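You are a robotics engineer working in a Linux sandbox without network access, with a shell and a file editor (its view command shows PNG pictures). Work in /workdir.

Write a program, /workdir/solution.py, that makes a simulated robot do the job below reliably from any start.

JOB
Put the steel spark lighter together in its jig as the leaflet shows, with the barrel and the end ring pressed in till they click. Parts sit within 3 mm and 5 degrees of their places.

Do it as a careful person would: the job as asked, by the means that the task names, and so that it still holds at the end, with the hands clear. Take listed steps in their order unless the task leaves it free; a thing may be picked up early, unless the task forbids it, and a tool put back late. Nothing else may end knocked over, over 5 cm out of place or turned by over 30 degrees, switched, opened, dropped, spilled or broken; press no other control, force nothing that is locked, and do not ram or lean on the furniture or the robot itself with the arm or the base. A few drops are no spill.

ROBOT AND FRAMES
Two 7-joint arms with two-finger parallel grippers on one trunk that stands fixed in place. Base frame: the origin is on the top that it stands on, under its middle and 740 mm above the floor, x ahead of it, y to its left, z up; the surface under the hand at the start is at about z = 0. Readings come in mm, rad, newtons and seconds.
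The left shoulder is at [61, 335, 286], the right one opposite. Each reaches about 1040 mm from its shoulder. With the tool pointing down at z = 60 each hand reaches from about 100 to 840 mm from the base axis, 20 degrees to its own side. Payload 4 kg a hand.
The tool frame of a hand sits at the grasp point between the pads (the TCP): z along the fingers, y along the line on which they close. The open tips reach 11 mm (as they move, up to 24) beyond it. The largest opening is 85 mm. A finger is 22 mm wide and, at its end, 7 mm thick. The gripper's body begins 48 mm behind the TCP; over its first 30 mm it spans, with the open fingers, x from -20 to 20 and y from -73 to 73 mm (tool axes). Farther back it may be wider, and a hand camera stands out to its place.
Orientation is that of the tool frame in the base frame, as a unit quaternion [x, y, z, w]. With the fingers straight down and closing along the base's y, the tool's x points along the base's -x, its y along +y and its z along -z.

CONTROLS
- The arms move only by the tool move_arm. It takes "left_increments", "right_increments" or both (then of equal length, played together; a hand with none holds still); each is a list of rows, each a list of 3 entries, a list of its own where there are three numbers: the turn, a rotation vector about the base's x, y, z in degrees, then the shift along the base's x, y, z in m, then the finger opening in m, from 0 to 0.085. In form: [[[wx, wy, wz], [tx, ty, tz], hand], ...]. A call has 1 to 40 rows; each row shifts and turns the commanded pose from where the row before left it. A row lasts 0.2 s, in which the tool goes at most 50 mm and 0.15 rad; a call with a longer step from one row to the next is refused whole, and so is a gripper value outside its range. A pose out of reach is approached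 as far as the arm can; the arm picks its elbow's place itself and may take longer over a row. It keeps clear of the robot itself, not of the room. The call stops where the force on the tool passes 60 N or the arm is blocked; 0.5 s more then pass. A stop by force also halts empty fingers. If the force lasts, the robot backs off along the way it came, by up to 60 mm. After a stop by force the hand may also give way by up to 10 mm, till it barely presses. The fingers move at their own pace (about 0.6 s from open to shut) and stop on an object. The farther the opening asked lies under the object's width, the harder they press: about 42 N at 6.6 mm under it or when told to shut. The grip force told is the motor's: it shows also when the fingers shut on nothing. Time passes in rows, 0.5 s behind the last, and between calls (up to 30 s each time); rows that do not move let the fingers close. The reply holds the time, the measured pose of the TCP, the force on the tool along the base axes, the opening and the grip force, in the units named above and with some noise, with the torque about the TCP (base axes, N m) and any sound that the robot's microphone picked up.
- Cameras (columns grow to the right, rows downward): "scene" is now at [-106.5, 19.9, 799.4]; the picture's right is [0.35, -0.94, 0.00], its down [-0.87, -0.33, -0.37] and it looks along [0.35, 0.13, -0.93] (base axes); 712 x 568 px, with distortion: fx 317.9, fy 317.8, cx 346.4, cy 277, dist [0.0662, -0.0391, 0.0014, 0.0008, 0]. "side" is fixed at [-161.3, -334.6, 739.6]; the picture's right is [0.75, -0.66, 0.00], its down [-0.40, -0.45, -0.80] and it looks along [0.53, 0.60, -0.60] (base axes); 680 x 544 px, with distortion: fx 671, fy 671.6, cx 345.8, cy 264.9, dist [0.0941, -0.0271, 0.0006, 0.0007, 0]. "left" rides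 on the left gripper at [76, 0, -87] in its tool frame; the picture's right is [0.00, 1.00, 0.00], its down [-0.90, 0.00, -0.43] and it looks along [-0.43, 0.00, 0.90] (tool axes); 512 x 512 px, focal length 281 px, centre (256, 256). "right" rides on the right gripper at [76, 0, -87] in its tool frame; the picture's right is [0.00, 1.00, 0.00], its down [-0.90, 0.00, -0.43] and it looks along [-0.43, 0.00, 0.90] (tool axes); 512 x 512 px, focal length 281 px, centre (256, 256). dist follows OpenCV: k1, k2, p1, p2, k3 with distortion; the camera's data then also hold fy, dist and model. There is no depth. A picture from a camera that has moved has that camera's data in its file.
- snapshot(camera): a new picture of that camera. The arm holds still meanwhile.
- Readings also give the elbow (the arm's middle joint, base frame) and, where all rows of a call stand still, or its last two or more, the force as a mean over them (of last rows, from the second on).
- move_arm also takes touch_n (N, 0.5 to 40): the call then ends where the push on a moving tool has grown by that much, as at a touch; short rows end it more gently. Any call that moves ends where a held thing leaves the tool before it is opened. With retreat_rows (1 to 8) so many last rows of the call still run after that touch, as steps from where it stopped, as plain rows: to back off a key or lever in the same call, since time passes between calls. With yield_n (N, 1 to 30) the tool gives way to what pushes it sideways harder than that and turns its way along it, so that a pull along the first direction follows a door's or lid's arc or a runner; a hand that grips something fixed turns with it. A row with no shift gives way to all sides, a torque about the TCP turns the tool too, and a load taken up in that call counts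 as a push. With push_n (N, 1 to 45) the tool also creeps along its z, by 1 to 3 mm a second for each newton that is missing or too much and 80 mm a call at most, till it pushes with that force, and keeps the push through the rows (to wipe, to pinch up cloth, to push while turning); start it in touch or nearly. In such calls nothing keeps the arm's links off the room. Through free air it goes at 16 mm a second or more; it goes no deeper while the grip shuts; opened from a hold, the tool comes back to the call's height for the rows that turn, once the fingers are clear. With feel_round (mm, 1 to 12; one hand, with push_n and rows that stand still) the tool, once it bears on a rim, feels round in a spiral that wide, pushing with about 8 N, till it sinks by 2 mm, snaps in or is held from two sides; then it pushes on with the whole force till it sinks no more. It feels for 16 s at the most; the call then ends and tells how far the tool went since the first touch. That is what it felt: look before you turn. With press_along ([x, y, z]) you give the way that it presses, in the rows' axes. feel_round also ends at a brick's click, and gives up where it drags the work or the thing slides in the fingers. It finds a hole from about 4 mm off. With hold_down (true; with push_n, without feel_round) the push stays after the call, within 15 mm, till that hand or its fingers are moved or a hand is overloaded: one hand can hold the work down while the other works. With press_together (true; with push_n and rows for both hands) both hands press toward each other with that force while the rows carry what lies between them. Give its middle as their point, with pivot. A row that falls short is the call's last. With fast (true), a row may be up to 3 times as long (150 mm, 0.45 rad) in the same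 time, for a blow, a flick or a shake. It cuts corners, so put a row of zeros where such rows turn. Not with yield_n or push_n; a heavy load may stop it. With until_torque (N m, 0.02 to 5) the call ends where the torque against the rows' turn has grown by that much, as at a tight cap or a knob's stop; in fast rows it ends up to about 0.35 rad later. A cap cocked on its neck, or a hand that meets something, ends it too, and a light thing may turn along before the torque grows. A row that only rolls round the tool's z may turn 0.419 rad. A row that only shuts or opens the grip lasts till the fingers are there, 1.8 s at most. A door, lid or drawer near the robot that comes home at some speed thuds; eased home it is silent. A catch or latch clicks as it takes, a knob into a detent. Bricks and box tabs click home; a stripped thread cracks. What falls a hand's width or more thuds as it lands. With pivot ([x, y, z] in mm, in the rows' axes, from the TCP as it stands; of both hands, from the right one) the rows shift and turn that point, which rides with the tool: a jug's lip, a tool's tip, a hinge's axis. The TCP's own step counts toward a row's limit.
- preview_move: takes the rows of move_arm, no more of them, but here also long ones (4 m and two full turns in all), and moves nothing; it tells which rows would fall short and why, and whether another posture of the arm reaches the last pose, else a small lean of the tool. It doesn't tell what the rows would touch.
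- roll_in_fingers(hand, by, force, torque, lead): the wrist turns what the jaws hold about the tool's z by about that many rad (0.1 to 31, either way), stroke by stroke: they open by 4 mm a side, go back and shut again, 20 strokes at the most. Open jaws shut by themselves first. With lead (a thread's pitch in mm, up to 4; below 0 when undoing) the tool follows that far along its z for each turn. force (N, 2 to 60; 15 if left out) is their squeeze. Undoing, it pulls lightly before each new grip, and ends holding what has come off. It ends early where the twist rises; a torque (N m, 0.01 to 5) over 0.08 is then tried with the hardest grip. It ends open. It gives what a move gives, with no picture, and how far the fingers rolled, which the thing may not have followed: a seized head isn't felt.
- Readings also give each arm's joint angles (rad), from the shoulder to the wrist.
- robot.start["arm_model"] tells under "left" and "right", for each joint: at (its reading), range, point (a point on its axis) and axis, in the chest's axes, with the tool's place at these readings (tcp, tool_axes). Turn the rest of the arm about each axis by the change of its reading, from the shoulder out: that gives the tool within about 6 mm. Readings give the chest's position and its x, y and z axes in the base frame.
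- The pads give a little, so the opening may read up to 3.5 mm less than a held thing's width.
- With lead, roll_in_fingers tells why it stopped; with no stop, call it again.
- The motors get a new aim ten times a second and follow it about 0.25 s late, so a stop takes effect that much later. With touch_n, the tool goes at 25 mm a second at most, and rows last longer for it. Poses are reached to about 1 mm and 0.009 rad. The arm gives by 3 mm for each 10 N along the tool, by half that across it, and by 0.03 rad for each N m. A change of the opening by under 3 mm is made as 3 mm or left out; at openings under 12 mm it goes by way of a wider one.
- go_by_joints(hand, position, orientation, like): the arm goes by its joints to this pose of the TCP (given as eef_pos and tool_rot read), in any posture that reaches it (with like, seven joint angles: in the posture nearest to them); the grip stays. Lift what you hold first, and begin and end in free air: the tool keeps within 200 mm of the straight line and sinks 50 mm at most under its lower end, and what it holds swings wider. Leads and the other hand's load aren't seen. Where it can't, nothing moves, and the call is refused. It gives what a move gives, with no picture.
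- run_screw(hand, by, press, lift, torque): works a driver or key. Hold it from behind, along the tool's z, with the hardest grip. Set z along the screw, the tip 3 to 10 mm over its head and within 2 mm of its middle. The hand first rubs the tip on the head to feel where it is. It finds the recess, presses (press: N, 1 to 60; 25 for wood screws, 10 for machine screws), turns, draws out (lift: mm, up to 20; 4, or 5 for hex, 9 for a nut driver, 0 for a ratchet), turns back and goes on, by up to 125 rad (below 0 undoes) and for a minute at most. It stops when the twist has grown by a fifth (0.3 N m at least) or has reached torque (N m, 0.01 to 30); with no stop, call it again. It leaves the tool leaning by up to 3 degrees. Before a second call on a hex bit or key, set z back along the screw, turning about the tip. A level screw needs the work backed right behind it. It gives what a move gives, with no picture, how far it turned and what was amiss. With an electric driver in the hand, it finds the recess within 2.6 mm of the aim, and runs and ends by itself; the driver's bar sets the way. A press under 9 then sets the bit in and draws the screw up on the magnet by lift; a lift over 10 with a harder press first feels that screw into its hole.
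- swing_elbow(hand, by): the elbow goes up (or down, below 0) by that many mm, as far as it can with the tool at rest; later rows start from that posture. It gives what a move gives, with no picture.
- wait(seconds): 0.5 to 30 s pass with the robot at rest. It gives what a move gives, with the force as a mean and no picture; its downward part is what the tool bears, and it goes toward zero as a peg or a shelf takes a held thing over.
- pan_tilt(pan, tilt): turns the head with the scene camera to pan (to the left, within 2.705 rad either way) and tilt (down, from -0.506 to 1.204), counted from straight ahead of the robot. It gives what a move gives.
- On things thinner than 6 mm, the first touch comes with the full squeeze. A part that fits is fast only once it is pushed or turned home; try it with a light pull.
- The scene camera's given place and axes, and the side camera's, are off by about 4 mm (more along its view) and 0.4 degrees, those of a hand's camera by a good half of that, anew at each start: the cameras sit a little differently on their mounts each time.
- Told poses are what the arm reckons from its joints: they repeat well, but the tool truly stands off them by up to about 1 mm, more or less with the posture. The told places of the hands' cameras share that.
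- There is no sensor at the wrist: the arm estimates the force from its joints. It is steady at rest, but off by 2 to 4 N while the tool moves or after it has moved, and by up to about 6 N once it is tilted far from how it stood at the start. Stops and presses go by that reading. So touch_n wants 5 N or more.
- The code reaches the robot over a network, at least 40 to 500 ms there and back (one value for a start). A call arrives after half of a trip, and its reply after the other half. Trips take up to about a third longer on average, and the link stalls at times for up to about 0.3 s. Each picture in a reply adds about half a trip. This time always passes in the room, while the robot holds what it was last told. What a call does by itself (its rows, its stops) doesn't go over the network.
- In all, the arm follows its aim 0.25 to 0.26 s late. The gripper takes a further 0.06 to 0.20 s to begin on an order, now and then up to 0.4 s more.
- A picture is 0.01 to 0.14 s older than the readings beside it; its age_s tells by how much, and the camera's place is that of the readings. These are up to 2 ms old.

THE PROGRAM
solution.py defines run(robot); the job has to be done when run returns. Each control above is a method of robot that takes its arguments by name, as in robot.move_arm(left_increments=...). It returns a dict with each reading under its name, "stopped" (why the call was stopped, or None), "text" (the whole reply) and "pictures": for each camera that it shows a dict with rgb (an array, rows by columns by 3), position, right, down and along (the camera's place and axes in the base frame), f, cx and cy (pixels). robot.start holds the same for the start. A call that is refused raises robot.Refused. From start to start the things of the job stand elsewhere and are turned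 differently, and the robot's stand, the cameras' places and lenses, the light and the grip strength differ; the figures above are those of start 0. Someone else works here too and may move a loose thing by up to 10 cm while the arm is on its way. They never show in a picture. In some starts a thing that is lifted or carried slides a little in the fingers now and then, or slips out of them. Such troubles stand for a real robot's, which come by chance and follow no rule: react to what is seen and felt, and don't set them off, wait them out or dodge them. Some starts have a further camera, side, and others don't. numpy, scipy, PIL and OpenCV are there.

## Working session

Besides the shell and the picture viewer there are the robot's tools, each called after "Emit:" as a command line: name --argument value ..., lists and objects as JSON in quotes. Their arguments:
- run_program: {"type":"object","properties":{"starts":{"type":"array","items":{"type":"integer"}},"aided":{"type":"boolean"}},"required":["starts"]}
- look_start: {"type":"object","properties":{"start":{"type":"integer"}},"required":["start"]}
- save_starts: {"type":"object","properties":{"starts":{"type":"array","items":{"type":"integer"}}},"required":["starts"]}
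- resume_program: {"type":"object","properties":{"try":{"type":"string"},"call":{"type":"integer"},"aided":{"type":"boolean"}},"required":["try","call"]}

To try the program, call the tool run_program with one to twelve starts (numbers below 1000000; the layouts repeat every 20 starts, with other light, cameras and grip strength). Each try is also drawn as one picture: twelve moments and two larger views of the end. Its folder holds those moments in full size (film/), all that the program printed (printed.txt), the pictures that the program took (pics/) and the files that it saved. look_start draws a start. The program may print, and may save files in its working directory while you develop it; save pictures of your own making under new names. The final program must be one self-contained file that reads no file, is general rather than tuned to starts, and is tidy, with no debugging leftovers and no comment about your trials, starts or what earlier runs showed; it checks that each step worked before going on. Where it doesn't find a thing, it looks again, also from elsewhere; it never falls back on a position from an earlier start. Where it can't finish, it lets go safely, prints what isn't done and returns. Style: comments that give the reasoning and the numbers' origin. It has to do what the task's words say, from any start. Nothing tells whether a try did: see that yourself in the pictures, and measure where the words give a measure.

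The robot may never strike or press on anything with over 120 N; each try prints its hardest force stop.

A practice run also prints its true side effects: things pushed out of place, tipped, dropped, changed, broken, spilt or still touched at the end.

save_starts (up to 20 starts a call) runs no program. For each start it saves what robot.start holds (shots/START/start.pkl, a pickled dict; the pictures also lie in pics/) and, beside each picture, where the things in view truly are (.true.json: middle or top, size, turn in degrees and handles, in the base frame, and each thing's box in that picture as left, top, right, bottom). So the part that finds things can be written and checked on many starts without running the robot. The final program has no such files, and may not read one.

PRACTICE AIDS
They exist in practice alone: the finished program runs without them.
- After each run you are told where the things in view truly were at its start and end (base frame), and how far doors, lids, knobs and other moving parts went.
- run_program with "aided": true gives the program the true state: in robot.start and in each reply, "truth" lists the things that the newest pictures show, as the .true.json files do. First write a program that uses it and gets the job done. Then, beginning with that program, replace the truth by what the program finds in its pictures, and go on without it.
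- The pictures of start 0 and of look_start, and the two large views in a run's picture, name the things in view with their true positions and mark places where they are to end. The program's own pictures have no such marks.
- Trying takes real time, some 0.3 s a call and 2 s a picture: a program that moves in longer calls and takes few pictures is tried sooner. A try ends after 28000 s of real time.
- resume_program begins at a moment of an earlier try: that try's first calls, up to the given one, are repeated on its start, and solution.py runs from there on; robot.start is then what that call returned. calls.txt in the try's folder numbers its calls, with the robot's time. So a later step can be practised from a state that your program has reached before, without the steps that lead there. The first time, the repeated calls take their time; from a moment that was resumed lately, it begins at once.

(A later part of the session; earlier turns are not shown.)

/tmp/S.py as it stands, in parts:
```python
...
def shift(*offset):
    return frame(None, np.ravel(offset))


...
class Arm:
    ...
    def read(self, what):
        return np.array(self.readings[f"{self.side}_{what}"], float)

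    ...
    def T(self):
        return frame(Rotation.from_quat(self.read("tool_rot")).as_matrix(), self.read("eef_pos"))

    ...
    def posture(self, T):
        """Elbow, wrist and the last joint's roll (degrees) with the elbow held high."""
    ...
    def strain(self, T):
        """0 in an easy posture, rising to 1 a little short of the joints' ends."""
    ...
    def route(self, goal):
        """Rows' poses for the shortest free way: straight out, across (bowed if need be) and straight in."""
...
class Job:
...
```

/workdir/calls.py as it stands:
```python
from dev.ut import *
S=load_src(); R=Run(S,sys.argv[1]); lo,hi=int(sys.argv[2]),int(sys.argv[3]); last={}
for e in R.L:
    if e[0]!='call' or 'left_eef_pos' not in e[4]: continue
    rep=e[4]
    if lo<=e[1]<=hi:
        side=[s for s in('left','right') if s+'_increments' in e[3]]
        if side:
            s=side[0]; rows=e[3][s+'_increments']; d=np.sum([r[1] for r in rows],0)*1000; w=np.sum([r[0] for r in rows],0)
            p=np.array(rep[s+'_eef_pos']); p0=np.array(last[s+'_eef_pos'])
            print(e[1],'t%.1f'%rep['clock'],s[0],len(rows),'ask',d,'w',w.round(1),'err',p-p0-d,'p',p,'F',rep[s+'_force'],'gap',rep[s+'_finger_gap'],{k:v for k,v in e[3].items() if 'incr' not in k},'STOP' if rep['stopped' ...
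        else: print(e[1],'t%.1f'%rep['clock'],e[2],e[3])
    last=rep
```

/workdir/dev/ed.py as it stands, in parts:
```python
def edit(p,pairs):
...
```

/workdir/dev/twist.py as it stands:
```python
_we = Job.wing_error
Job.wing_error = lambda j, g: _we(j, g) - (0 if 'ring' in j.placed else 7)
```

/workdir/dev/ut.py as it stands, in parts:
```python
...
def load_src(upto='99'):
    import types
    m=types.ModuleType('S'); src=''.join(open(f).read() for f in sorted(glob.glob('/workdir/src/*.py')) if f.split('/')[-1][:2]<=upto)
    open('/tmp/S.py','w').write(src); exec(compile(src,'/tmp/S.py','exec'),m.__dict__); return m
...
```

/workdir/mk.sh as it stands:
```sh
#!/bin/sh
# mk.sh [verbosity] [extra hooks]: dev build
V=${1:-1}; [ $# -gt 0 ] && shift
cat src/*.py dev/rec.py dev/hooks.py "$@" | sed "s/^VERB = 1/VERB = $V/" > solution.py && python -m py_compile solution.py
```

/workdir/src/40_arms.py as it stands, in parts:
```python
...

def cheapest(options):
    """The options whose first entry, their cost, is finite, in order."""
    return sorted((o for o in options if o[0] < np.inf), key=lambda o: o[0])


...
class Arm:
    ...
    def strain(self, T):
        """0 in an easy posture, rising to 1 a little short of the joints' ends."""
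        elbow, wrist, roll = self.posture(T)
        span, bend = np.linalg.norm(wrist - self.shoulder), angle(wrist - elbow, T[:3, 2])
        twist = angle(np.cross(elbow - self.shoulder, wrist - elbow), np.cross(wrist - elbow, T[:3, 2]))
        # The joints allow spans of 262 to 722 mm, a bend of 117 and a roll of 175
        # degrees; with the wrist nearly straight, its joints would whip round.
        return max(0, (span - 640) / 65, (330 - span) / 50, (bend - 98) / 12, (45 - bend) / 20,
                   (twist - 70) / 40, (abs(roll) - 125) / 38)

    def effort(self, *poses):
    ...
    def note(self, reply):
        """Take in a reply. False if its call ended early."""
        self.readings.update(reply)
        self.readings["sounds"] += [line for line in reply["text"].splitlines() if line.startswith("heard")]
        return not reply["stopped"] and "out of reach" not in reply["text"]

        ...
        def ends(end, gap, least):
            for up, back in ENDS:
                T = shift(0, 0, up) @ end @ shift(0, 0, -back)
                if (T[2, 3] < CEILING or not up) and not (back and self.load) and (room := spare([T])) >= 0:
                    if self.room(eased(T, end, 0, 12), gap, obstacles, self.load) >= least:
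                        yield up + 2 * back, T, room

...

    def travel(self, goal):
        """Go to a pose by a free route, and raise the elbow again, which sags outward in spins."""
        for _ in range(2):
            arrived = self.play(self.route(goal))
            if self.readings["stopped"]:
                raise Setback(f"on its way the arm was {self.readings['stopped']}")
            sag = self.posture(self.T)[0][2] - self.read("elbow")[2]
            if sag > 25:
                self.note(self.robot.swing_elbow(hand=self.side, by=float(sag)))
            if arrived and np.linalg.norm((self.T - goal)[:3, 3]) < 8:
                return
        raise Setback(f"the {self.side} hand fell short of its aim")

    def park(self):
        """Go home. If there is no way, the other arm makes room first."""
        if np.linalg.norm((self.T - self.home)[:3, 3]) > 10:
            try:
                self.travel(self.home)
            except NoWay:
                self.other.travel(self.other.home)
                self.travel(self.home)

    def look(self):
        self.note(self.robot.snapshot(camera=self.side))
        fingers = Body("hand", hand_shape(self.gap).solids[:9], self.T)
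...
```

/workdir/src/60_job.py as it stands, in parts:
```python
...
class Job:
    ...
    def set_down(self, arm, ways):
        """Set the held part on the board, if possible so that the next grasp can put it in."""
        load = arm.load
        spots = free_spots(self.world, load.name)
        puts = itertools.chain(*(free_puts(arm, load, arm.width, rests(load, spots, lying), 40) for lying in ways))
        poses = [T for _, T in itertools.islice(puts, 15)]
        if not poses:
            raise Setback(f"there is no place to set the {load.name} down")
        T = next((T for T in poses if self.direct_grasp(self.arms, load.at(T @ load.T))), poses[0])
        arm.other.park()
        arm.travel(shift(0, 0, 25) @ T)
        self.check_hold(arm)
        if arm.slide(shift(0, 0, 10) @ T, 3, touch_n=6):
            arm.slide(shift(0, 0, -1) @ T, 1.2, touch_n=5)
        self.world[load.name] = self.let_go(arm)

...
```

Emit:
run_program --starts '[81,87]' --aided true

```text
start 81: the program ran to its end; ended at 450 s after 177 calls; force stops 0; side effects: sg grip is still touched; picture: runs/018_start81/film.png
truly, at the start (base frame, mm): finger grip middle [208.0, 187.0, 12.0], turned 90.0 degrees; long electrode middle [418.0, 178.0, 54.0], turned -90.0 degrees; piezo crystal middle [486.0, 68.0, 9.0], turned -84.0 degrees; striker slug middle [374.0, -244.0, 18.0], turned 158.0 degrees; push plunger middle [380.0, -54.0, 37.0], turned 80.0 degrees; steel barrel middle [417.0, 118.0, 82.0], turned -90.0 degrees; end ring middle [290.0, -167.0, 17.0], turned 58.0 degrees; upright jig middle [365.0, 20.0, 57.0], turned -90.0 degrees; spark lighter leaflet middle [617.0, 28.0, 133.0], turned -89.0 degrees; spark lighter board middle [355.0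, 20.0, 28.0], turned -90.0 degrees
truly, at the end (base frame, mm): finger grip middle [340.0, -531.0, 320.0], turned 95.0 degrees; long electrode middle [418.0, 178.0, 54.0], turned -90.0 degrees; piezo crystal middle [486.0, 68.0, 9.0], turned -84.0 degrees; striker slug middle [374.0, -244.0, 18.0], turned 158.0 degrees; push plunger middle [380.0, -54.0, 37.0], turned 80.0 degrees; steel barrel middle [417.0, 118.0, 82.0], turned -90.0 degrees; end ring middle [290.0, -167.0, 17.0], turned 58.0 degrees; upright jig middle [365.0, 20.0, 57.0], turned -90.0 degrees; spark lighter leaflet middle [617.0, 28.0, 133.0], turned -89.0 degrees; spark lighter board middle [355.0, 20.0, 28.0], turned -90.0 degrees
right [False, True] F [ 2.7 -0.6 -1. ]
#148 t387 inspect grip right [319. 222.  23.] tilt 91 e[-0.4  1.5  0.1]/90
#154 t401  pick right cost 7.7 lean 26 pitch 65 gap 65.5
   #156 t=413 ['left hand out of reach, approached as far as the arm can: row 15 (row 15: joint 1 at its end (1 is at the shou']
   #157 t=414 ['left hand out of reach, approached as far as the arm can: row 1']
   #158 t=415 ['left hand out of reach, approached as far as the arm can: row 2 (row 2: joint 1 at its end (1 is at the should']
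   #159 t=416 ['left hand out of reach, approached as far as the arm can: row 1']
Setback with the grip: the left hand fell short of its aim.
   #160 t=418 ['left hand out of reach, approached as far as the arm can: row 5 (row 5: joint 1 at its end (1 is at the should']
   #162 t=424 ['left hand out of reach, approached as far as the arm can: row 2 (row 2: joint 1 at its end (1 is at the should']
   #163 t=425 ['left hand out of reach, approached as far as the arm can: row 1']
   #164 t=426 ['left hand out of reach, approached as far as the arm can: row 2 (row 2: joint 1 at its end (1 is at the should']
   #165 t=427 ['left hand out of reach, approached as far as the arm can: row 1']
Setback with the grip: the left hand fell short of its aim.
Not done: the grip couldn't be put in its place. Not in the jig: grip, barrel, electrode, crystal, slug, plunger, ring.
   #166 t=429 ['left hand out of reach, approached as far as the arm can: row 4 (row 4: joint 1 at its end (1 is at the should']
   #168 t=432 ['left hand out of reach, approached as far as the arm can: row 2 (row 2: joint 1 at its end (1 is at the should']
   #169 t=433 ['left hand out of reach, approached as far as the arm can: row 1']
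   #170 t=434 ['left hand out of reach, approached as far as the arm can: row 2 (row 2: joint 1 at its end (1 is at the should']
   #171 t=435 ['left hand out of reach, approached as far as the arm can: row 1']
While clearing away: the left hand fell short of its aim.
   #172 t=437 ['left hand out of reach, approached as far as the arm can: row 3 (row 3: joint 1 at its end (1 is at the should']
   #173 t=438 ['left hand out of reach, approached as far as the arm can: row 1']
   #174 t=439 ['left hand out of reach, approached as far as the arm can: row 1 (row 1: joint 1 at its end (1 is at the should']
   #175 t=440 ['left hand out of reach, approached as far as the arm can: row 1']
While clearing away: the left hand fell short of its aim.
END t=450 calls=177 cpu=54

start 87: the program ran to its end; ended at 13 s after 6 calls; force stops 0; side effects: none; picture: runs/018_start87/film.png
truly, at the start (base frame, mm): finger grip middle [251.0, 335.0, 23.0], turned -35.0 degrees; long electrode middle [317.0, 278.0, 54.0], turned -90.0 degrees; piezo crystal middle [161.0, 47.0, 20.0], turned -103.0 degrees; striker slug middle [357.0, 9.0, 18.0], turned -102.0 degrees; push plunger middle [402.0, 116.0, 15.0], turned 85.0 degrees; steel barrel middle [317.0, 218.0, 82.0], turned -90.0 degrees; end ring middle [339.0, 158.0, 17.0], turned 9.0 degrees; spark lighter leaflet middle [516.0, 82.0, 133.0], turned -89.0 degrees; upright jig middle [265.0, 120.0, 57.0], turned -90.0 degrees; spark lighter board middle [255.0, 120.0, 28.0], turned -90.0 degrees
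truly, at the end (base frame, mm): finger grip middle [251.0, 335.0, 23.0], turned -35.0 degrees; long electrode middle [317.0, 278.0, 54.0], turned -90.0 degrees; piezo crystal middle [161.0, 47.0, 20.0], turned -103.0 degrees; striker slug middle [357.0, 9.0, 18.0], turned -102.0 degrees; push plunger middle [402.0, 116.0, 15.0], turned 85.0 degrees; steel barrel middle [317.0, 218.0, 82.0], turned -90.0 degrees; end ring middle [339.0, 158.0, 17.0], turned 9.0 degrees
Not done: the left hand has no free way. Not in the jig: grip, barrel, electrode, crystal, slug, plunger, ring.
While clearing away: the left hand has no free way.
END t=13 calls=6 cpu=3
```

```bash
cd /workdir && export OMP_NUM_THREADS=1; grep -v "^   #" runs/018_start81/printed.txt | cut -c1-160 | head -40; grep "^   #" runs/018_start81/printed.txt | head -3;  python calls.py 018_start87 0 7 | cut -c1-170
```

```text
#29 t79 survey 2 missing []
#35 t99 inspect grip right [208. 188.  11.] tilt 90 e[-0.2  0.9 -0.7]/90
#41 t121  pick right cost 6.9 lean 25 pitch 65 gap 65.5
Setback with the grip: the left hand fell short of its aim.
Setback with the grip: the left hand fell short of its aim.
#60 t168 survey 2 missing []
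#67 t190  set down right [False, True] F [-0.1 -0.2 -0.2]
#71 t197 inspect grip right [318. 221.  23.] tilt 90 e[-0.5  1.2 -0.2]/90
#77 t211  pick right cost 7.0 lean 25 pitch 65 gap 65.5
Setback with the grip: the left hand fell short of its aim.
Setback with the grip: the left hand fell short of its aim.
#98 t260 survey 2 missing []
#106 t285  set down right [False, True] F [0.8 0.  0.6]
#110 t292 inspect grip right [318. 222.  23.] tilt 90 e[0.4 1.7 0.3]/90
#116 t306  pick right cost 7.3 lean 25 pitch 65 gap 65.5
Setback with the grip: the left hand fell short of its aim.
Setback with the grip: the left hand fell short of its aim.
#137 t357 survey 2 missing []
#144 t380  set down right [False, True] F [ 2.7 -0.6 -1. ]
#148 t387 inspect grip right [319. 222.  23.] tilt 91 e[-0.4  1.5  0.1]/90
#154 t401  pick right cost 7.7 lean 26 pitch 65 gap 65.5
Setback with the grip: the left hand fell short of its aim.
Setback with the grip: the left hand fell short of its aim.
Not done: the grip couldn't be put in its place. Not in the jig: grip, barrel, electrode, crystal, slug, plunger, ring.
While clearing away: the left hand fell short of its aim.
While clearing away: the left hand fell short of its aim.
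END t=450 calls=177 cpu=54
   #43 t=133 ['left hand out of reach, approached as far as the arm can: row 14 (row 14: joint 1 at its end (1 is at the shou']
   #44 t=134 ['left hand out of reach, approached as far as the arm can: row 1']
   #45 t=135 ['left hand out of reach, approached as far as the arm can: row 2 (row 2: joint 1 at its end (1 is at the should']Traceback (most recent call last):
  File "/workdir/calls.py", line 10, in <module>
    p=np.array(rep[s+'_eef_pos']); p0=np.array(last[s+'_eef_pos'])
                                               ~~~~^^^^^^^^^^^^^^
KeyError: 'left_eef_pos'
```

View /workdir/runs/018_start81/film.png

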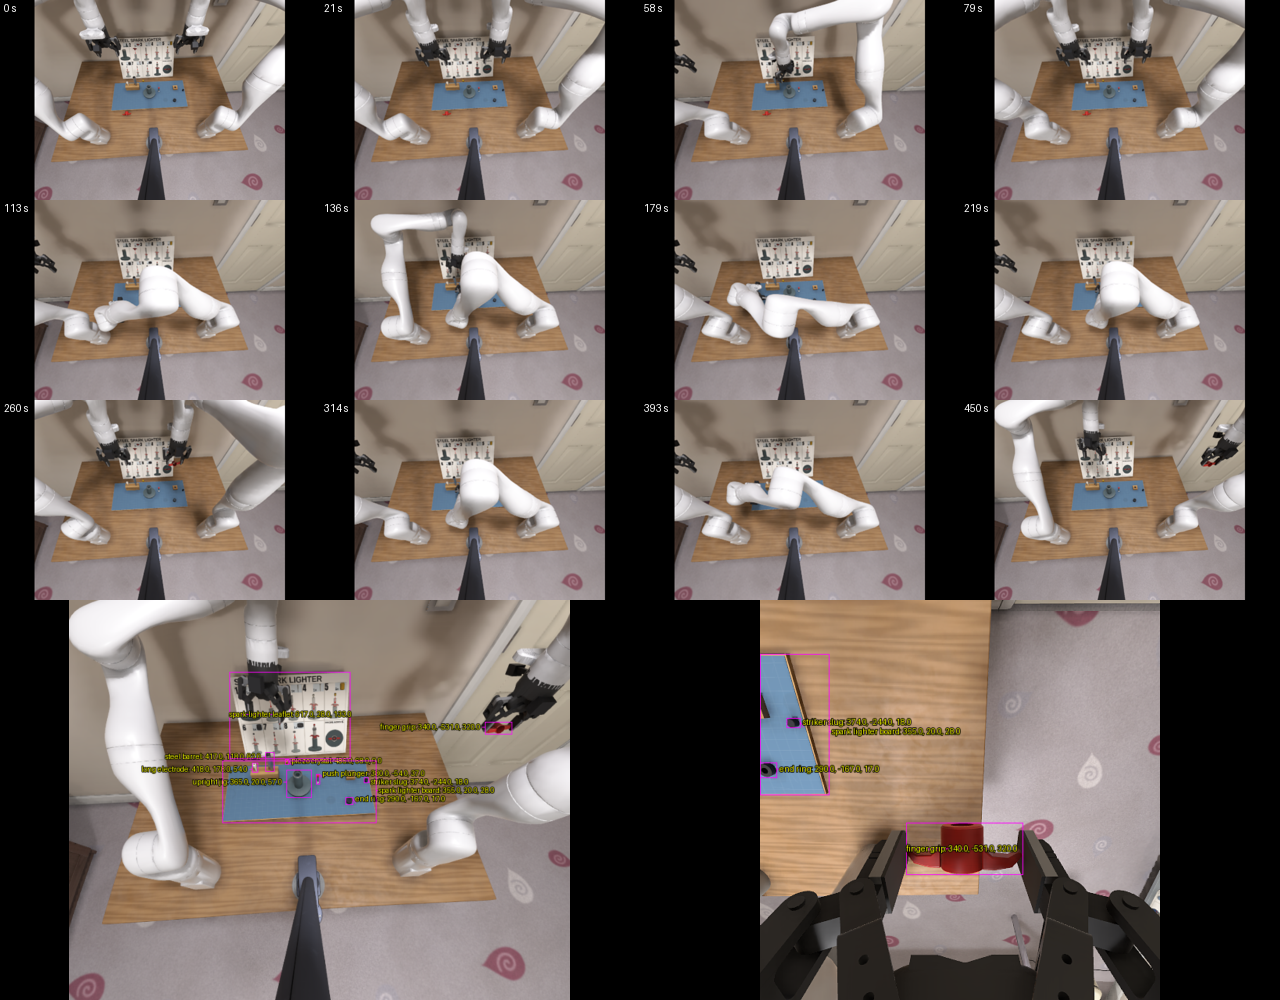

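```bash
cd /workdir && export OMP_NUM_THREADS=1; cat > t19.py <<'E'
from dev.ut import *
S=load_src(); R=Run(S,sys.argv[1]); lo,hi=int(sys.argv[2]),int(sys.argv[3])
for e in R.L:
    if e[0]=='call' and lo<=e[1]<=hi:
        rep=e[4]; print(e[1],e[2],[k for k in e[3]],[l for l in rep['text'].split('\n') if 'reach' in l or 'stopped' in l])
        for s in('left','right'):
            if s+'_eef_pos' in rep: print('    ',s,rep[s+'_eef_pos'],S.Rotation.from_quat(rep[s+'_tool_rot']).as_matrix()[:,2],np.degrees(rep[s+'_joint angles']).round(0),rep[s+'_elbow'])
E
python t19.py 018_start81 41 47; python t19.py 018_start87 0 7; python - <<'E'
import pickle
s=pickle.load(open('/workdir/shots/1/start.pkl','rb'))
import numpy as np
for j in s['arm_model']['left']['joints']: print(np.degrees(j['range']).round(0))
print(s['arm_model']['left'].keys())
E
```

```text
41 move_arm ['right_increments'] []
     left [339.7, 530.3, 335.1] [ 0.  0. -1.] [ 74. -16.  94.  98.  17.  81.  18.] [41.1, 442.1, 691.0]
     right [201.0, 187.6, 44.0] [ 0.43 -0.01 -0.9 ] [  94.   49.    8.   91.   28.   44. -109.] [44.1, -13.1, 562.1]
42 move_arm ['right_increments'] []
     left [339.7, 530.3, 335.1] [ 0.  0. -1.] [ 74. -16.  94.  98.  17.  81.  18.] [41.1, 442.1, 691.0]
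     right [353.2, 24.0, 145.3] [ 0.89 -0.16 -0.42] [ 86.  47.  -2. 115.  76.  70.  19.] [87.2, -25.1, 573.9]
43 move_arm ['left_increments'] ['left hand out of reach, approached as far as the arm can: row 14 (row 14: joint 1 at its end (1 is at the shoulder); short by 4.0 mm and 0.0 rad)']
     left [418.4, 93.7, 187.7] [-0.29  0.17 -0.94] [175. -65.  94.  82.  50. 104. -55.] [437.1, 348.2, 472.0]
     right [353.2, 24.1, 145.5] [ 0.89 -0.16 -0.42] [ 86.  47.  -2. 115.  76.  70.  19.] [87.2, -25.1, 573.9]
44 swing_elbow ['hand', 'by'] ['left hand out of reach, approached as far as the arm can: row 1']
     left [418.1, 94.2, 187.4] [-0.29  0.17 -0.94] [175. -64.  94.  82.  50. 103. -54.] [436.0, 347.1, 475.1]
     right [353.2, 24.0, 145.3] [ 0.89 -0.16 -0.42] [ 86.  47.  -2. 115.  76.  70.  19.] [87.2, -25.1, 573.9]
45 move_arm ['left_increments'] ['left hand out of reach, approached as far as the arm can: row 2 (row 2: joint 1 at its end (1 is at the shoulder); short by 10.0 mm and 0.017 rad)']
     left [419.2, 93.9, 186.7] [-0.29  0.16 -0.94] [175. -63.  96.  82.  48. 102. -53.] [433.2, 348.1, 480.9]
     right [353.2, 24.0, 145.4] [ 0.89 -0.16 -0.42] [ 86.  47.  -2. 115.  76.  70.  19.] [87.2, -25.1, 573.9]
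46 swing_elbow ['hand', 'by'] ['left hand out of reach, approached as far as the arm can: row 1']
     left [419.3, 94.0, 186.6] [-0.29  0.16 -0.94] [175. -63.  96.  82.  48. 102. -53.] [433.2, 348.1, 480.9]
     right [353.2, 24.0, 145.4] [ 0.89 -0.16 -0.42] [ 86.  47.  -2. 115.  76.  70.  19.] [87.2, -25.1, 573.9]
47 move_arm ['left_increments'] ['left hand out of reach, approached as far as the arm can: row 6 (row 6: joint 1 at its end (1 is at the shoulder); short by 10.0 mm and 0.017 rad)']
     left [421.7, 95.0, 226.7] [-0.29  0.16 -0.94] [175. -61.  93.  78.  47. 107. -53.] [425.0, 347.9, 493.9]
     right [353.2, 24.0, 145.4] [ 0.89 -0.16 -0.42] [ 86.  47.  -2. 115.  76.  70.  19.] [87.2, -25.1, 573.9]
1 move_arm ['left_increments'] []
     left [425.2, 480.6, 368.8] [-0.  0. -1.] [105. -41.  78.  84.  41. 102. 160.] [138.9, 589.0, 607.9]
     right [451.3, 88.8, 284.9] [ 0.  0. -1.] [ 47.  38.  -0.  56.   0.  86. 133.] [242.0, -145.0, 617.1]
2 move_arm ['right_increments'] []
     left [425.2, 480.6, 368.7] [-0.  0. -1.] [105. -41.  78.  84.  41. 102. 160.] [138.9, 589.0, 607.9]
     right [451.0, 88.6, 334.6] [ 0.  0. -1.] [ 47.  38.  -1.  47.   1.  95. 133.] [243.1, -145.0, 617.1]
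3 move_arm ['right_increments'] []
     left [425.2, 480.5, 368.7] [-0.  0. -1.] [105. -41.  78.  84.  41. 102. 160.] [138.9, 589.0, 607.9]
     right [340.3, -531.3, 335.2] [ 0.  0. -1.] [ 4.  5. 45. 97. -4. 79. 41.] [103.1, -334.0, 703.9]
4 move_arm ['left_increments'] []
     left [425.2, 480.6, 368.7] [-0.  0. -1.] [105. -41.  78.  84.  41. 102. 160.] [138.9, 589.0, 607.9]
     right [340.3, -530.9, 335.3] [ 0.  0. -1.] [ 4.  5. 45. 97. -4. 79. 41.] [102.2, -334.1, 705.0]
5 move_arm ['right_increments'] []
     left [425.2, 480.6, 368.7] [-0.  0. -1.] [105. -41.  78.  84.  41. 102. 160.] [138.9, 589.0, 607.9]
     right [340.3, -530.9, 335.2] [-0.  0. -1.] [ 4.  5. 45. 97. -4. 79. 41.] [103.0, -334.2, 705.0]
6 move_arm ['right_increments'] []
     left [425.2, 480.6, 368.7] [-0.  0. -1.] [105. -41.  78.  84.  41. 102. 160.] [138.9, 589.0, 607.9]
     right [339.9, -529.7, 335.5] [ 0.  0. -1.] [ 4.  5. 45. 97. -4. 79. 41.] [101.0, -333.8, 704.9]Traceback (most recent call last):
  File "<stdin>", line 4, in <module>
KeyError: 'joints'
```

```bash
cd /workdir && export OMP_NUM_THREADS=1; cat > t20.py <<'E'
from dev.ut import *
S=load_src()
class Rb: pass
for f in sorted(glob.glob('shots/*/start.pkl'),key=lambda f:int(f.split('/')[1])):
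    r=Rb(); r.start=pickle.load(open(f,'rb')); J=S.Job(r); o=f.split('/')[1]
    if int(o)>1019: break
    for a in J.arms:
        a.aim=S.shift(0,0,max(0,335-a.T[2,3]))@a.T
        try: a.route(a.home); ok='ok'
        except S.NoWay: ok='NOWAY'
        o+=f' | {a.T[:3,3].round(0)} {np.degrees(a.read("joint angles")).round(0)} roll {a.posture(a.T)[2]*a.sign:.0f} strain {a.strain(a.aim):.1f} {ok}'
    print(o)
print(r.start['arm_model']['left'])
E
python t20.py | sed 's/\. / /g; s/  */ /g' | cut -c1-900
cat > t21.py <<'E'
from dev.ut import *
for d in sorted(glob.glob('runs/01[1-8]*')):
    try: L=pickle.load(open(d+'/log.pkl','rb'))
    except Exception: continue
    for s in ('left','right'):
        q=np.array([[e[1]]+list(np.degrees(e[4][s+'_joint angles'])) for e in L if e[0]=='call' and s+'_joint angles' in e[4]])
        w=(q[:,2]<0)&(abs(q[:,1])>50); ch=np.flatnonzero(np.diff(np.r_[0,w,0]))
        print(d[5:],s,'q1 %.0f..%.0f q2 %.0f..%.0f q3 %.0f..%.0f q5 %.0f..%.0f q6 %.0f..%.0f'%tuple(x for k in(1,2,3,5,6) for x in(q[:,k].min(),q[:,k].max())),[(int(q[a,0]),int(q[b-1,0]),int(abs(q[a:b,1]).max())) for a,b in zip(ch[::2],ch[1::2])][:7])
E
python t21.py
```

```text
0 | [445 440 322.] [ 12 14 36 90 -8 79 -155.] roll -164 strain 1.0 ok | [376 -5 315.] [ 46 20 0 80 -0 80 134.] roll 134 strain 0.2 ok
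1 | [434 154 316.] [ -5 19 -41 87 13 79 142.] roll 155 strain 0.8 ok | [ 425 -176 351.] [-11 16 -46 84 12 84 145.] roll 157 strain 0.8 ok
2 | [491 390 305.] [ 35 27 67 87 -25 83 -147.] roll -172 strain 1.2 ok | [452 -87 287.] [ 12 25 -30 82 12 76 137.] roll 148 strain 0.6 ok
3 | [397 232 291.] [-17 10 -39 101 7 71 156.] roll 164 strain 1.0 ok | [ 447 -108 267.] [ 9 24 -31 88 13 72 139.] roll 150 strain 0.7 ok
4 | [538 79 353.] [ 18 34 -21 53 12 95 145.] roll 152 strain 0.7 ok | [ 488 -442 329.] [ 27 27 67 82 -25 87 -141.] roll -165 strain 1.1 ok
5 | [435 148 298.] [ 8 18 -24 89 7 75 147.] roll 154 strain 0.8 ok | [ 479 -257 284.] [-33 33 -70 89 31 81 140.] roll 170 strain 1.2 ok
6 | [542 -43 334.] [ 34 47 -15 32 11 102 138.] roll 142 strain 1.0 ok | [ 377 -494 308.] [ 2 8 35 99 -5 75 -147.] roll -153 strain 0.7 ok
7 | [491 545 294.] [ -8 26 29 78 -12 79 -142.] roll -153 strain 0.7 ok | [369 74 328.] [ 52 28 0 66 -0 86 127.] roll 127 strain 0.1 ok
8 | [465 420 350.] [ 5 14 23 83 -6 84 -161.] roll -167 strain 1.1 ok | [374 -43 312.] [ 36 17 -9 86 3 78 135.] roll 138 strain 0.3 ok
9 | [436 146 312.] [ -4 21 -43 86 14 79 140.] roll 154 strain 0.8 ok | [ 486 -244 296.] [-27 30 -62 85 26 81 144.] roll 169 strain 1.1 ok
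10 | [540 58 355.] [ 22 36 -17 49 10 96 145.] roll 150 strain 0.7 ok | [ 468 -277 282.] [-38 33 -75 91 33 80 141.] roll 173 strain 1.3 ok
11 | [438 141 343.] [ 0 19 -37 81 12 84 143.] roll 153 strain 0.7 ok | [ 484 -247 330.] [-29 30 -68 81 28 87 143.] roll 169 strain 1.2 ok
12 | [439 136 332.] [ -3 21 -43 82 14 83 139.] roll 153 strain 0.7 ok | [ 524 -377 266.] [ 31 32 60 86 -28 78 -149.] roll -174 strain 1.3 ok
13 | [429 166 322.] [ -5 17 -39 88 11 79 145.] roll 156 strain 0.8 ok | [ 484 -247 286.] [-30 33 -69 87 31 81 140.] roll 169 strain 1.2 ok
14 | [405 505 298.] [ 15 15 55 96 -13 75 -138.] roll -153 strain 0.7 ok | [375 30 353.] [ 48 23 -1 69 0 88 131.] roll 131 strain 0.2 ok
15 | [463 423 293.] [ 31 23 63 92 -21 78 -145.] roll -167 strain 1.1 ok | [374 -32 290.] [ 39 18 -6 88 2 74 135.] roll 137 strain 0.3 ok
16 | [549 377 246.] [ 21 32 44 83 -22 74 -155.] roll -175 strain 1.3 NOWAY | [372 -53 304.] [ 35 16 -9 88 3 76 136.] roll 138 strain 0.4 ok
17 | [419 191 266.] [ -9 17 -39 99 12 68 147.] roll 159 strain 0.9 ok | [ 433 -155 362.] [ -3 17 -39 80 11 87 144.] roll 155 strain 0.8 ok
18 | [368 75 325.] [ 25 14 -19 88 4 79 136.] roll 140 strain 0.4 ok | [ 447 -309 299.] [-48 38 -89 93 39 87 136.] roll 177 strain 1.4 NOWAY
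19 | [433 153 325.] [ 3 17 -30 86 9 80 146.] roll 155 strain 0.8 ok | [ 431 -160 315.] [ -8 19 -45 88 14 79 142.] roll 155 strain 0.8 ok
1000 | [354 516 347.] [ -12 5 23 94 -2 81 -145.] roll -148 strain 0.6 ok | [376 14 335.] [ 47 21 -0 75 0 84 133.] roll 133 strain 0.2 ok
1001 | [328 184 372.] [ 22 -1 -6 96 -0 85 152.] roll 152 strain 0.7 ok | [ 360 -111 354.] [ 16 9 -24 89 4 83 140.] roll 144 strain 0.5 ok
1002 | [404 218 299.] [-35 21 -71 97 21 76 140.] roll 162 strain 1.0 ok | [ 441 -132 294.] [ 2 21 -36 87 13 76 140.] roll 153 strain 0.7 ok
1003 | [491 232 294.] [-27 33 -67 84 30 83 140.] roll 167 strain 1.1 ok | [ 437 -145 340.] [ -2 19 -40 82 12 83 142.] roll 154 strain 0.8 ok
1004 | [448 101 246.] [ 11 25 -29 89 13 69 138.] roll 149 strain 0.6 ok | [ 350 -298 362.] [110 -32 64 101 29 94 133.] roll 174 strain 1.3 ok
1005 | [440 134 328.] [ 9 18 -25 83 8 81 145.] roll 153 strain 0.7 ok | [ 480 -255 284.] [-32 33 -70 88 31 81 140.] roll 170 strain 1.2 ok
1006 | [543 -18 302.] [ 31 43 -12 45 8 93 140.] roll 144 strain 0.8 ok | [ 444 -596 317.] [ -15 23 30 78 -12 82 -135.] roll -145 strain 0.5 ok
1007 | [458 613 299.] [ -20 26 26 76 -11 80 -135.] roll -145 strain 0.5 ok | [451 87 273.] [ 47 38 -0 58 0 84 133.] roll 133 strain 0.5 ok
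1008 | [451 304 336.] [-46 30 -81 87 30 88 146.] roll 176 strain 1.3 NOWAY | [452 -78 326.] [ 19 23 -21 76 8 83 140.] roll 147 strain 0.6 ok
1009 | [437 143 277.] [ 4 20 -31 91 11 72 143.] roll 154 strain 0.8 ok | [ 469 -275 270.] [-38 35 -75 93 34 79 139.] roll 172 strain 1.2 ok
1010 | [368 77 337.] [ 25 13 -18 87 4 81 136.] roll 141 strain 0.4 ok | [ 350 -298 374.] [ -90 -16 -72 96 -16 89 -162.] roll 174 strain 1.3 NOWAY
1011 | [449 100 281.] [ 13 23 -26 85 10 74 140.] roll 149 strain 0.6 ok | [ 462 -288 280.] [-42 39 -85 93 40 85 134.] roll 174 strain 1.3 ok
1012 | [357 117 358.] [ 15 9 -24 89 4 83 141.] roll 144 strain 0.5 ok | [ 368 -276 324.] [117 -32 72 104 31 87 130.] roll 170 strain 1.2 ok
1013 | [411 206 356.] [ 2 9 -21 88 3 83 157.] roll 161 strain 0.9 ok | [ 435 -149 272.] [ -2 21 -38 92 14 71 141.] roll 154 strain 0.8 ok
1014 | [421 456 289.] [ 7 12 33 98 -7 72 -153.] roll -161 strain 0.9 ok | [375 36 332.] [ 53 24 6 72 -2 85 133.] roll 131 strain 0.2 ok
1015 | [437 321 368.] [ 59 18 80 87 -18 89 -159.] roll 179 strain 1.4 NOWAY | [375 -27 355.] [ 43 17 -1 77 0 86 136.] roll 136 strain 0.3 ok
1016 | [457 294 281.] [-40 27 -67 94 26 76 149.] roll 175 strain 1.3 NOWAY | [373 -52 303.] [ 33 16 -11 88 3 76 136.] roll 138 strain 0.4 ok
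1017 | [383 254 337.] [-50 31 -99 96 31 89 129.] roll 167 strain 1.1 ok | [ 443 -123 270.] [ 3 23 -36 89 14 72 138.] roll 152 strain 0.7 ok
1018 | [442 127 305.] [ 8 20 -29 85 10 77 143.] roll 152 strain 0.7 ok | [ 473 -269 281.] [-36 33 -73 91 32 80 140.] roll 172 strain 1.2 ok
1019 | [416 196 344.] [ -1 11 -27 88 5 82 154.] roll 159 strain 0.9 ok | [ 504 -204 286.] [-17 32 -56 81 26 80 141.] roll 164 strain 1.0 ok
{'at': [0.26861, 0.39846, 0.99903, 1.62246, -0.34558, 1.31301, -2.35602], 'range': [[-3.05433, 3.05433], [-2.19911, 2.19911], [-3.05433, 3.05433], [0.03491, 2.53073], [-3.05433, 3.05433], [-2.04204, 2.04204], [-3.05433, 3.05433]], 'point': [[60.0, 330.0, -128.3], [61.4, 335.2, 0.0], [141.8, 319.7, 193.9], [224.4, 293.3, 385.7], [370.8, 431.0, 330.0], [443.3, 503.2, 302.8], [443.3, 502.7, 135.3]], 'axis': [[0.0, 0.0, -1.0], [0.2655, 0.9641, 0.0], [0.3741, -0.103, 0.9216], [-0.6036, 0.7274, 0.3264], [0.6838, 0.6828, -0.2573], [-0.7068, 0.7074, -0.001], [-0.001, -0.0025, -1.0]], 'slides': [False, False, False, False, False, False, False], 'tcp': [443.1, 502.3, -6.7], 'tool_axes': [[-1.0, 0.0006, 0.001], [0.0006, 1.0, -0.0025], [-0.001, -0.0025, -1.0]]}
011_start14 left q1 -6..156 q2 -26..39 q3 -11..154 q5 -41..26 q6 38..94 [(16, 25, 78), (48, 52, 59)]
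011_start14 right q1 -13..59 q2 5..40 q3 -56..46 q5 -54..34 q6 63..88 []
012_start31 left q1 -27..65 q2 4..52 q3 -51..38 q5 -44..25 q6 30..85 []
012_start31 right q1 -76..55 q2 5..49 q3 -80..25 q5 -73..34 q6 44..91 []
012_start34 left q1 7..160 q2 -28..40 q3 3..155 q5 -40..28 q6 42..96 [(16, 25, 77)]
012_start34 right q1 -8..57 q2 5..42 q3 -60..49 q5 -58..37 q6 64..85 []
013_start29 left q1 -27..71 q2 4..52 q3 -58..68 q5 -70..32 q6 46..95 []
013_start29 right q1 -45..53 q2 3..56 q3 -70..43 q5 -62..40 q6 35..93 []
013_start37 left q1 -20..16 q2 2..5 q3 -16..18 q5 -1..1 q6 79..85 []
013_start37 right q1 -34..-0 q2 5..23 q3 -39..2 q5 -0..15 q6 67..82 []
013_start40 left q1 -63..30 q2 -12..33 q3 -54..33 q5 -10..21 q6 51..84 [(85, 89, 54)]
013_start40 right q1 -10..56 q2 4..41 q3 -59..41 q5 -4..36 q6 63..84 []
013_start54 left q1 -0..153 q2 -26..40 q3 -1..151 q5 -40..26 q6 37..95 [(16, 25, 77), (119, 119, 64)]
013_start54 right q1 -7..72 q2 4..63 q3 -82..44 q5 -58..71 q6 57..112 []
017_start61 left q1 -76..71 q2 4..63 q3 -90..78 q5 -21..52 q6 54..110 []
017_start61 right q1 -69..76 q2 5..52 q3 -72..57 q5 -5..70 q6 48..90 []
017_start63 left q1 16..134 q2 -40..64 q3 -36..100 q5 -35..53 q6 42..108 [(1, 4, 134), (17, 25, 74), (30, 51, 74)]
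017_start63 right q1 -95..77 q2 -40..70 q3 -161..79 q5 -61..67 q6 31..101 [(215, 254, 81)]
017_start67 left q1 -62..173 q2 -30..74 q3 -78..166 q5 -44..36 q6 31..107 [(16, 25, 79), (32, 66, 157), (72, 104, 167), (126, 198, 138), (204, 276, 172), (283, 352, 172), (358, 397, 171)]
017_start67 right q1 -23..98 q2 4..69 q3 -61..78 q5 -63..39 q6 29..95 []
018_start81 left q1 -79..176 q2 -66..52 q3 -90..142 q5 -10..52 q6 58..112 [(17, 25, 74), (30, 177, 175)]
018_start81 right q1 -68..102 q2 -24..62 q3 -72..107 q5 -35..76 q6 42..96 [(55, 57, 75), (91, 94, 78), (130, 133, 79), (176, 177, 77)]
018_start87 left q1 105..105 q2 -41..-41 q3 78..78 q5 41..41 q6 102..102 [(1, 6, 104)]
018_start87 right q1 4..47 q2 5..38 q3 -1..45 q5 -4..1 q6 79..95 []
```

```bash
cd /workdir && python - <<'E'
from dev.ed import edit
edit('src/40_arms.py',[
('''

def cheapest(options):''','''# The joint angles at home with the elbow upright; the two arms count them mirrored.
HOME_JOINTS = np.radians([4, 5, 45, 97, -4, 79, 41]).tolist()


def cheapest(options):'''),
('''        # degrees; with the wrist nearly straight, its joints would whip round.
        return max(0, (span - 640) / 65, (330 - span) / 50, (bend - 98) / 12, (45 - bend) / 20,
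                   (twist - 70) / 40, (abs(roll) - 125) / 38)''','''        # degrees; with the wrist nearly straight, its joints would whip round.
        # The roll bars no route, since a route's spin always leads away from its ends.
        return max(0, (span - 640) / 65, (330 - span) / 50, (bend - 98) / 12, (45 - bend) / 20,
                   (twist - 70) / 40, min((abs(roll) - 125) / 38, 1.05))'''),
('''    def travel(self, goal):
        """Go to a pose by a free route, and raise the elbow again, which sags outward in spins."""
''','''    def wound(self):
        """Whether the elbow has gone round behind the shoulder. Reaching ahead would then run the first joint into its end."""
        first, second = np.degrees(self.read("joint angles")[:2])
        return second < -5 and abs(first) > 60

    def travel(self, goal):
        """Go to a pose by a free route, and raise the elbow again, which sags outward in spins."""
        if self.wound() and goal is not self.home:
            self.park()
'''),
('''        """Go home. If there is no way, the other arm makes room first."""''','''        """Go home, and unwind the shoulder there, in free air. If there is no way, the other arm makes room first."""'''),
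('''                self.travel(self.home)

    def look''','''                self.travel(self.home)
        if self.wound():
            self.note(self.robot.go_by_joints(hand=self.side, position=self.home[:3, 3].tolist(), like=HOME_JOINTS,
                                              orientation=Rotation.from_matrix(self.home[:3, :3]).as_quat().tolist()))
            self.aim = self.T

    def look'''),
])
edit('src/60_job.py',[
('''poses[0])
        arm.other.park()
''','''poses[0])
        # A part has to get out of the hand even if the other arm is stuck.
        with contextlib.suppress(Setback):
            arm.other.park()
'''),
])
E
export OMP_NUM_THREADS=1; sed -i 's/if int(o)>1019: break//' t20.py; python t20.py | grep -c ok;  python t20.py | grep NOWAY; ./mk.sh 1 dev/twist.py
```

```text
80
```

Emit:
run_program --starts '[81,87]' --aided true

```text
start 81: the program ran to its end; ended at 908 s after 370 calls; force stops 0; side effects: none; picture: runs/019_start81/film.png
truly, at the start (base frame, mm): finger grip middle [208.0, 187.0, 12.0], turned 90.0 degrees; long electrode middle [418.0, 178.0, 54.0], turned -90.0 degrees; piezo crystal middle [486.0, 68.0, 9.0], turned -84.0 degrees; striker slug middle [374.0, -244.0, 18.0], turned 158.0 degrees; push plunger middle [380.0, -54.0, 37.0], turned 80.0 degrees; steel barrel middle [417.0, 118.0, 82.0], turned -90.0 degrees; end ring middle [290.0, -167.0, 17.0], turned 58.0 degrees; upright jig middle [365.0, 20.0, 57.0], turned -90.0 degrees; spark lighter leaflet middle [617.0, 28.0, 133.0], turned -89.0 degrees; spark lighter board middle [355.0, 20.0, 28.0], turned -90.0 degrees
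truly, at the end (base frame, mm): finger grip middle [366.0, 20.0, 109.0], turned -85.0 degrees; long electrode middle [365.0, 20.0, 72.0], turned -90.0 degrees; piezo crystal middle [365.0, 20.0, 124.0], turned 132.0 degrees; striker slug middle [365.0, 20.0, 139.0], turned 162.0 degrees; push plunger middle [366.0, 19.0, 173.0], turned 79.0 degrees; steel barrel middle [366.0, 20.0, 96.0], turned -106.0 degrees; end ring middle [290.0, -167.0, 17.0], turned 58.0 degrees
 -1.0 sup [0.62 0.53 0.6  0.54] e[-1.4 -0.6  0.3]/2
Setback with the plunger: the plunger isn't home after pressing.
#232 t544 survey 2 missing []
#238 t563  sight plunger h 121.1 off [ 0.07 -0.44] tilt 1.2 wing -1.2 sup [0.59 0.57 0.61 0.59] e[-0.5  0.5  0.2]/2
#246 t578  sight plunger h 120.8 off [-0.16 -0.2 ] tilt 1.8 wing -1.3 sup [0.6  0.55 0.59 0.58] e[-0.8  0.  -0. ]/2
Setback with the plunger: the plunger isn't home after pressing.
#253 t599 survey 2 missing []
#258 t616  sight plunger h 120.9 off [-0.21 -0.25] tilt 1.6 wing -1.5 sup [0.6  0.53 0.61 0.59] e[-0.1  1.2  0.1]/2
#266 t630  sight plunger h 120.8 off [-0.08 -0.14] tilt 1.7 wing -1.5 sup [0.6  0.55 0.57 0.57] e[-0.6  1.   0.1]/2
Setback with the plunger: the plunger isn't home after pressing.
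#273 t651 survey 2 missing []
#278 t668  sight plunger h 120.8 off [-0.06 -0.21] tilt 1.6 wing -1.4 sup [0.59 0.55 0.63 0.58] e[-0.6  1.2  0.1]/2
#286 t683  sight plunger h 120.9 off [-0.44 -0.15] tilt 2.1 wing -1.7 sup [0.6  0.56 0.61 0.59] e[-0.8  0.5 -0.1]/2
Setback with the plunger: the plunger isn't home after pressing.
#293 t704 survey 2 missing []
#298 t721  sight plunger h 120.9 off [-0.07  0.02] tilt 2.0 wing -1.8 sup [0.61 0.56 0.6  0.58] e[-0.   1.6  0.2]/2
#306 t736  sight plunger h 120.8 off [-0.04 -0.01] tilt 2.4 wing -1.8 sup [0.6  0.56 0.6  0.57] e[-0.4  0.8  0.1]/3
Setback with the plunger: the plunger isn't home after pressing.
#313 t756 survey 2 missing []
#318 t774  sight plunger h 120.8 off [-0.02  0.05] tilt 2.5 wing -1.8 sup [0.6  0.54 0.6  0.59] e[0. 1. 0.]/3
#326 t788  sight plunger h 120.9 off [-0.13  0.17] tilt 2.3 wing -1.8 sup [0.61 0.56 0.59 0.55] e[-0.4  0.5 -0. ]/2
Setback with the plunger: the plunger isn't home after pressing.
#333 t809 survey 2 missing []
#338 t825  sight plunger h 120.8 off [0.07 0.14] tilt 2.1 wing -1.8 sup [0.59 0.56 0.6  0.55] e[-0.1  1.1  0. ]/2
#346 t840  sight plunger h 120.9 off [-0.33 -0.19] tilt 1.9 wing -1.8 sup [0.61 0.56 0.6  0.57] e[-0.4  0.3  0.2]/2
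Setback with the plunger: the plunger isn't home after pressing.
#353 t861 survey 2 missing []
#358 t877  sight plunger h 120.9 off [-0.14 -0.07] tilt 2.0 wing -1.9 sup [0.61 0.55 0.62 0.57] e[ 0.1  1.  -0.1]/2
#366 t892  sight plunger h 120.8 off [-0.28 -0.18] tilt 2.0 wing -2.0 sup [0.6  0.55 0.62 0.58] e[-0.3  0.3 -0.1]/2
Setback with the plunger: the plunger isn't home after pressing.
Not done: the plunger couldn't be put in its place. Not in the jig: ring.
END t=908 calls=370 cpu=142

start 87: the program ran to its end; ended at 960 s after 346 calls; force stops 0; side effects: none; picture: runs/019_start87/film.png
truly, at the start (base frame, mm): finger grip middle [251.0, 335.0, 23.0], turned -35.0 degrees; long electrode middle [317.0, 278.0, 54.0], turned -90.0 degrees; piezo crystal middle [161.0, 47.0, 20.0], turned -103.0 degrees; striker slug middle [357.0, 9.0, 18.0], turned -102.0 degrees; push plunger middle [402.0, 116.0, 15.0], turned 85.0 degrees; steel barrel middle [317.0, 218.0, 82.0], turned -90.0 degrees; end ring middle [339.0, 158.0, 17.0], turned 9.0 degrees; spark lighter leaflet middle [516.0, 82.0, 133.0], turned -89.0 degrees; upright jig middle [265.0, 120.0, 57.0], turned -90.0 degrees; spark lighter board middle [255.0, 120.0, 28.0], turned -90.0 degrees
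truly, at the end (base frame, mm): finger grip middle [265.0, 120.0, 109.0], turned -84.0 degrees; long electrode middle [265.0, 119.0, 72.0], turned -133.0 degrees; piezo crystal middle [265.0, 119.0, 124.0], turned -120.0 degrees; striker slug middle [265.0, 120.0, 140.0], turned -85.0 degrees; push plunger middle [265.0, 121.0, 173.0], turned -162.0 degrees; steel barrel middle [265.0, 120.0, 96.0], turned -107.0 degrees; end ring middle [339.0, 158.0, 17.0], turned 9.0 degrees
.6
#195 t466  gate ('barrel', 142) True h 138.0 F [1.4 0.4 1. ] looks 2
#200 t478  bore slug True 0.000
#204 t486 inspect plunger right [401. 116.  15.] tilt 71 e[-0.8 -0.3 -0.4]/70
#210 t504  pick right cost 7.1 lean 9 pitch 80 gap 10.9
#226 t534  gate ('barrel', 142) True h 125.1 F [ 2.2 -1.  15.6] looks 2
#230 t540  sight plunger h 124.9 off [-0.23  0.8 ] tilt 1.1 wing -1.4 sup [0.55 0.55 0.55 0.48] e[ 0.2 -1.  -0.2]/0
#235 t554  sight plunger h 124.5 off [-0.44  1.32] tilt 1.3 wing -1.6 sup [0.59 0.53 0.55 0.6 ] e[ 0.  -0.3  0.2]/0
#243 t568  sight plunger h 120.6 off [-0.57  0.95] tilt 2.2 wing -1.5 sup [0.6  0.53 0.56 0.63] e[ 0.  -0.9  0.2]/2
Setback with the plunger: the plunger isn't home after pressing.
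#250 t587 survey 2 missing []
#256 t614  sight plunger h 120.9 off [-2.37  0.21] tilt 3.8 wing -1.5 sup [0.6  0.54 0.59 0.58] e[-1.5 -0.   0. ]/2
Setback with the plunger: the plunger doesn't show in its place.
#264 t639 survey 2 missing []
#271 t670  sight plunger h 121.0 off [-2.62  0.46] tilt 3.9 wing -1.4 sup [0.59 0.55 0.57 0.56] e[-1.3  0.2  0.3]/2
Setback with the plunger: the plunger doesn't show in its place.
#279 t695 survey 2 missing []
Setback with the plunger: 495.35333890173376 is not a number from -400 to 400.
#291 t735 survey 2 missing []
#297 t763  sight plunger h 121.0 off [-2.42  0.32] tilt 4.0 wing -1.4 sup [0.59 0.55 0.58 0.54] e[-1.4 -0.1  0.3]/2
Setback with the plunger: the plunger doesn't show in its place.
#305 t791 survey 2 missing []
#312 t822  sight plunger h 120.9 off [-2.28  0.13] tilt 3.9 wing -1.5 sup [0.58 0.54 0.57 0.59] e[-1.3 -0.   0.2]/2
Setback with the plunger: the plunger doesn't show in its place.
#320 t847 survey 2 missing []
#327 t878  sight plunger h 121.0 off [-2.51  0.41] tilt 3.9 wing -1.3 sup [0.59 0.54 0.57 0.56] e[-1.6 -0.   0.3]/2
Setback with the plunger: the plunger doesn't show in its place.
#335 t904 survey 2 missing []
#342 t934  sight plunger h 120.9 off [-2.44  0.52] tilt 3.9 wing -1.5 sup [0.58 0.54 0.59 0.56] e[-1.4  0.   0. ]/2
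Setback with the plunger: the plunger doesn't show in its place.
Not done: the plunger couldn't be put in its place. Not in the jig: ring.
   #345 t=955 ['stopped in row 28 (left hand): the arm was blocked (forearm on something outside); the commanded pose is now t']
While clearing away: on its way the arm was stopped in row 28 (left hand): the arm was blocked (forearm on something outside); the commanded pose is now the measured one.
END t=960 calls=346 cpu=202
```

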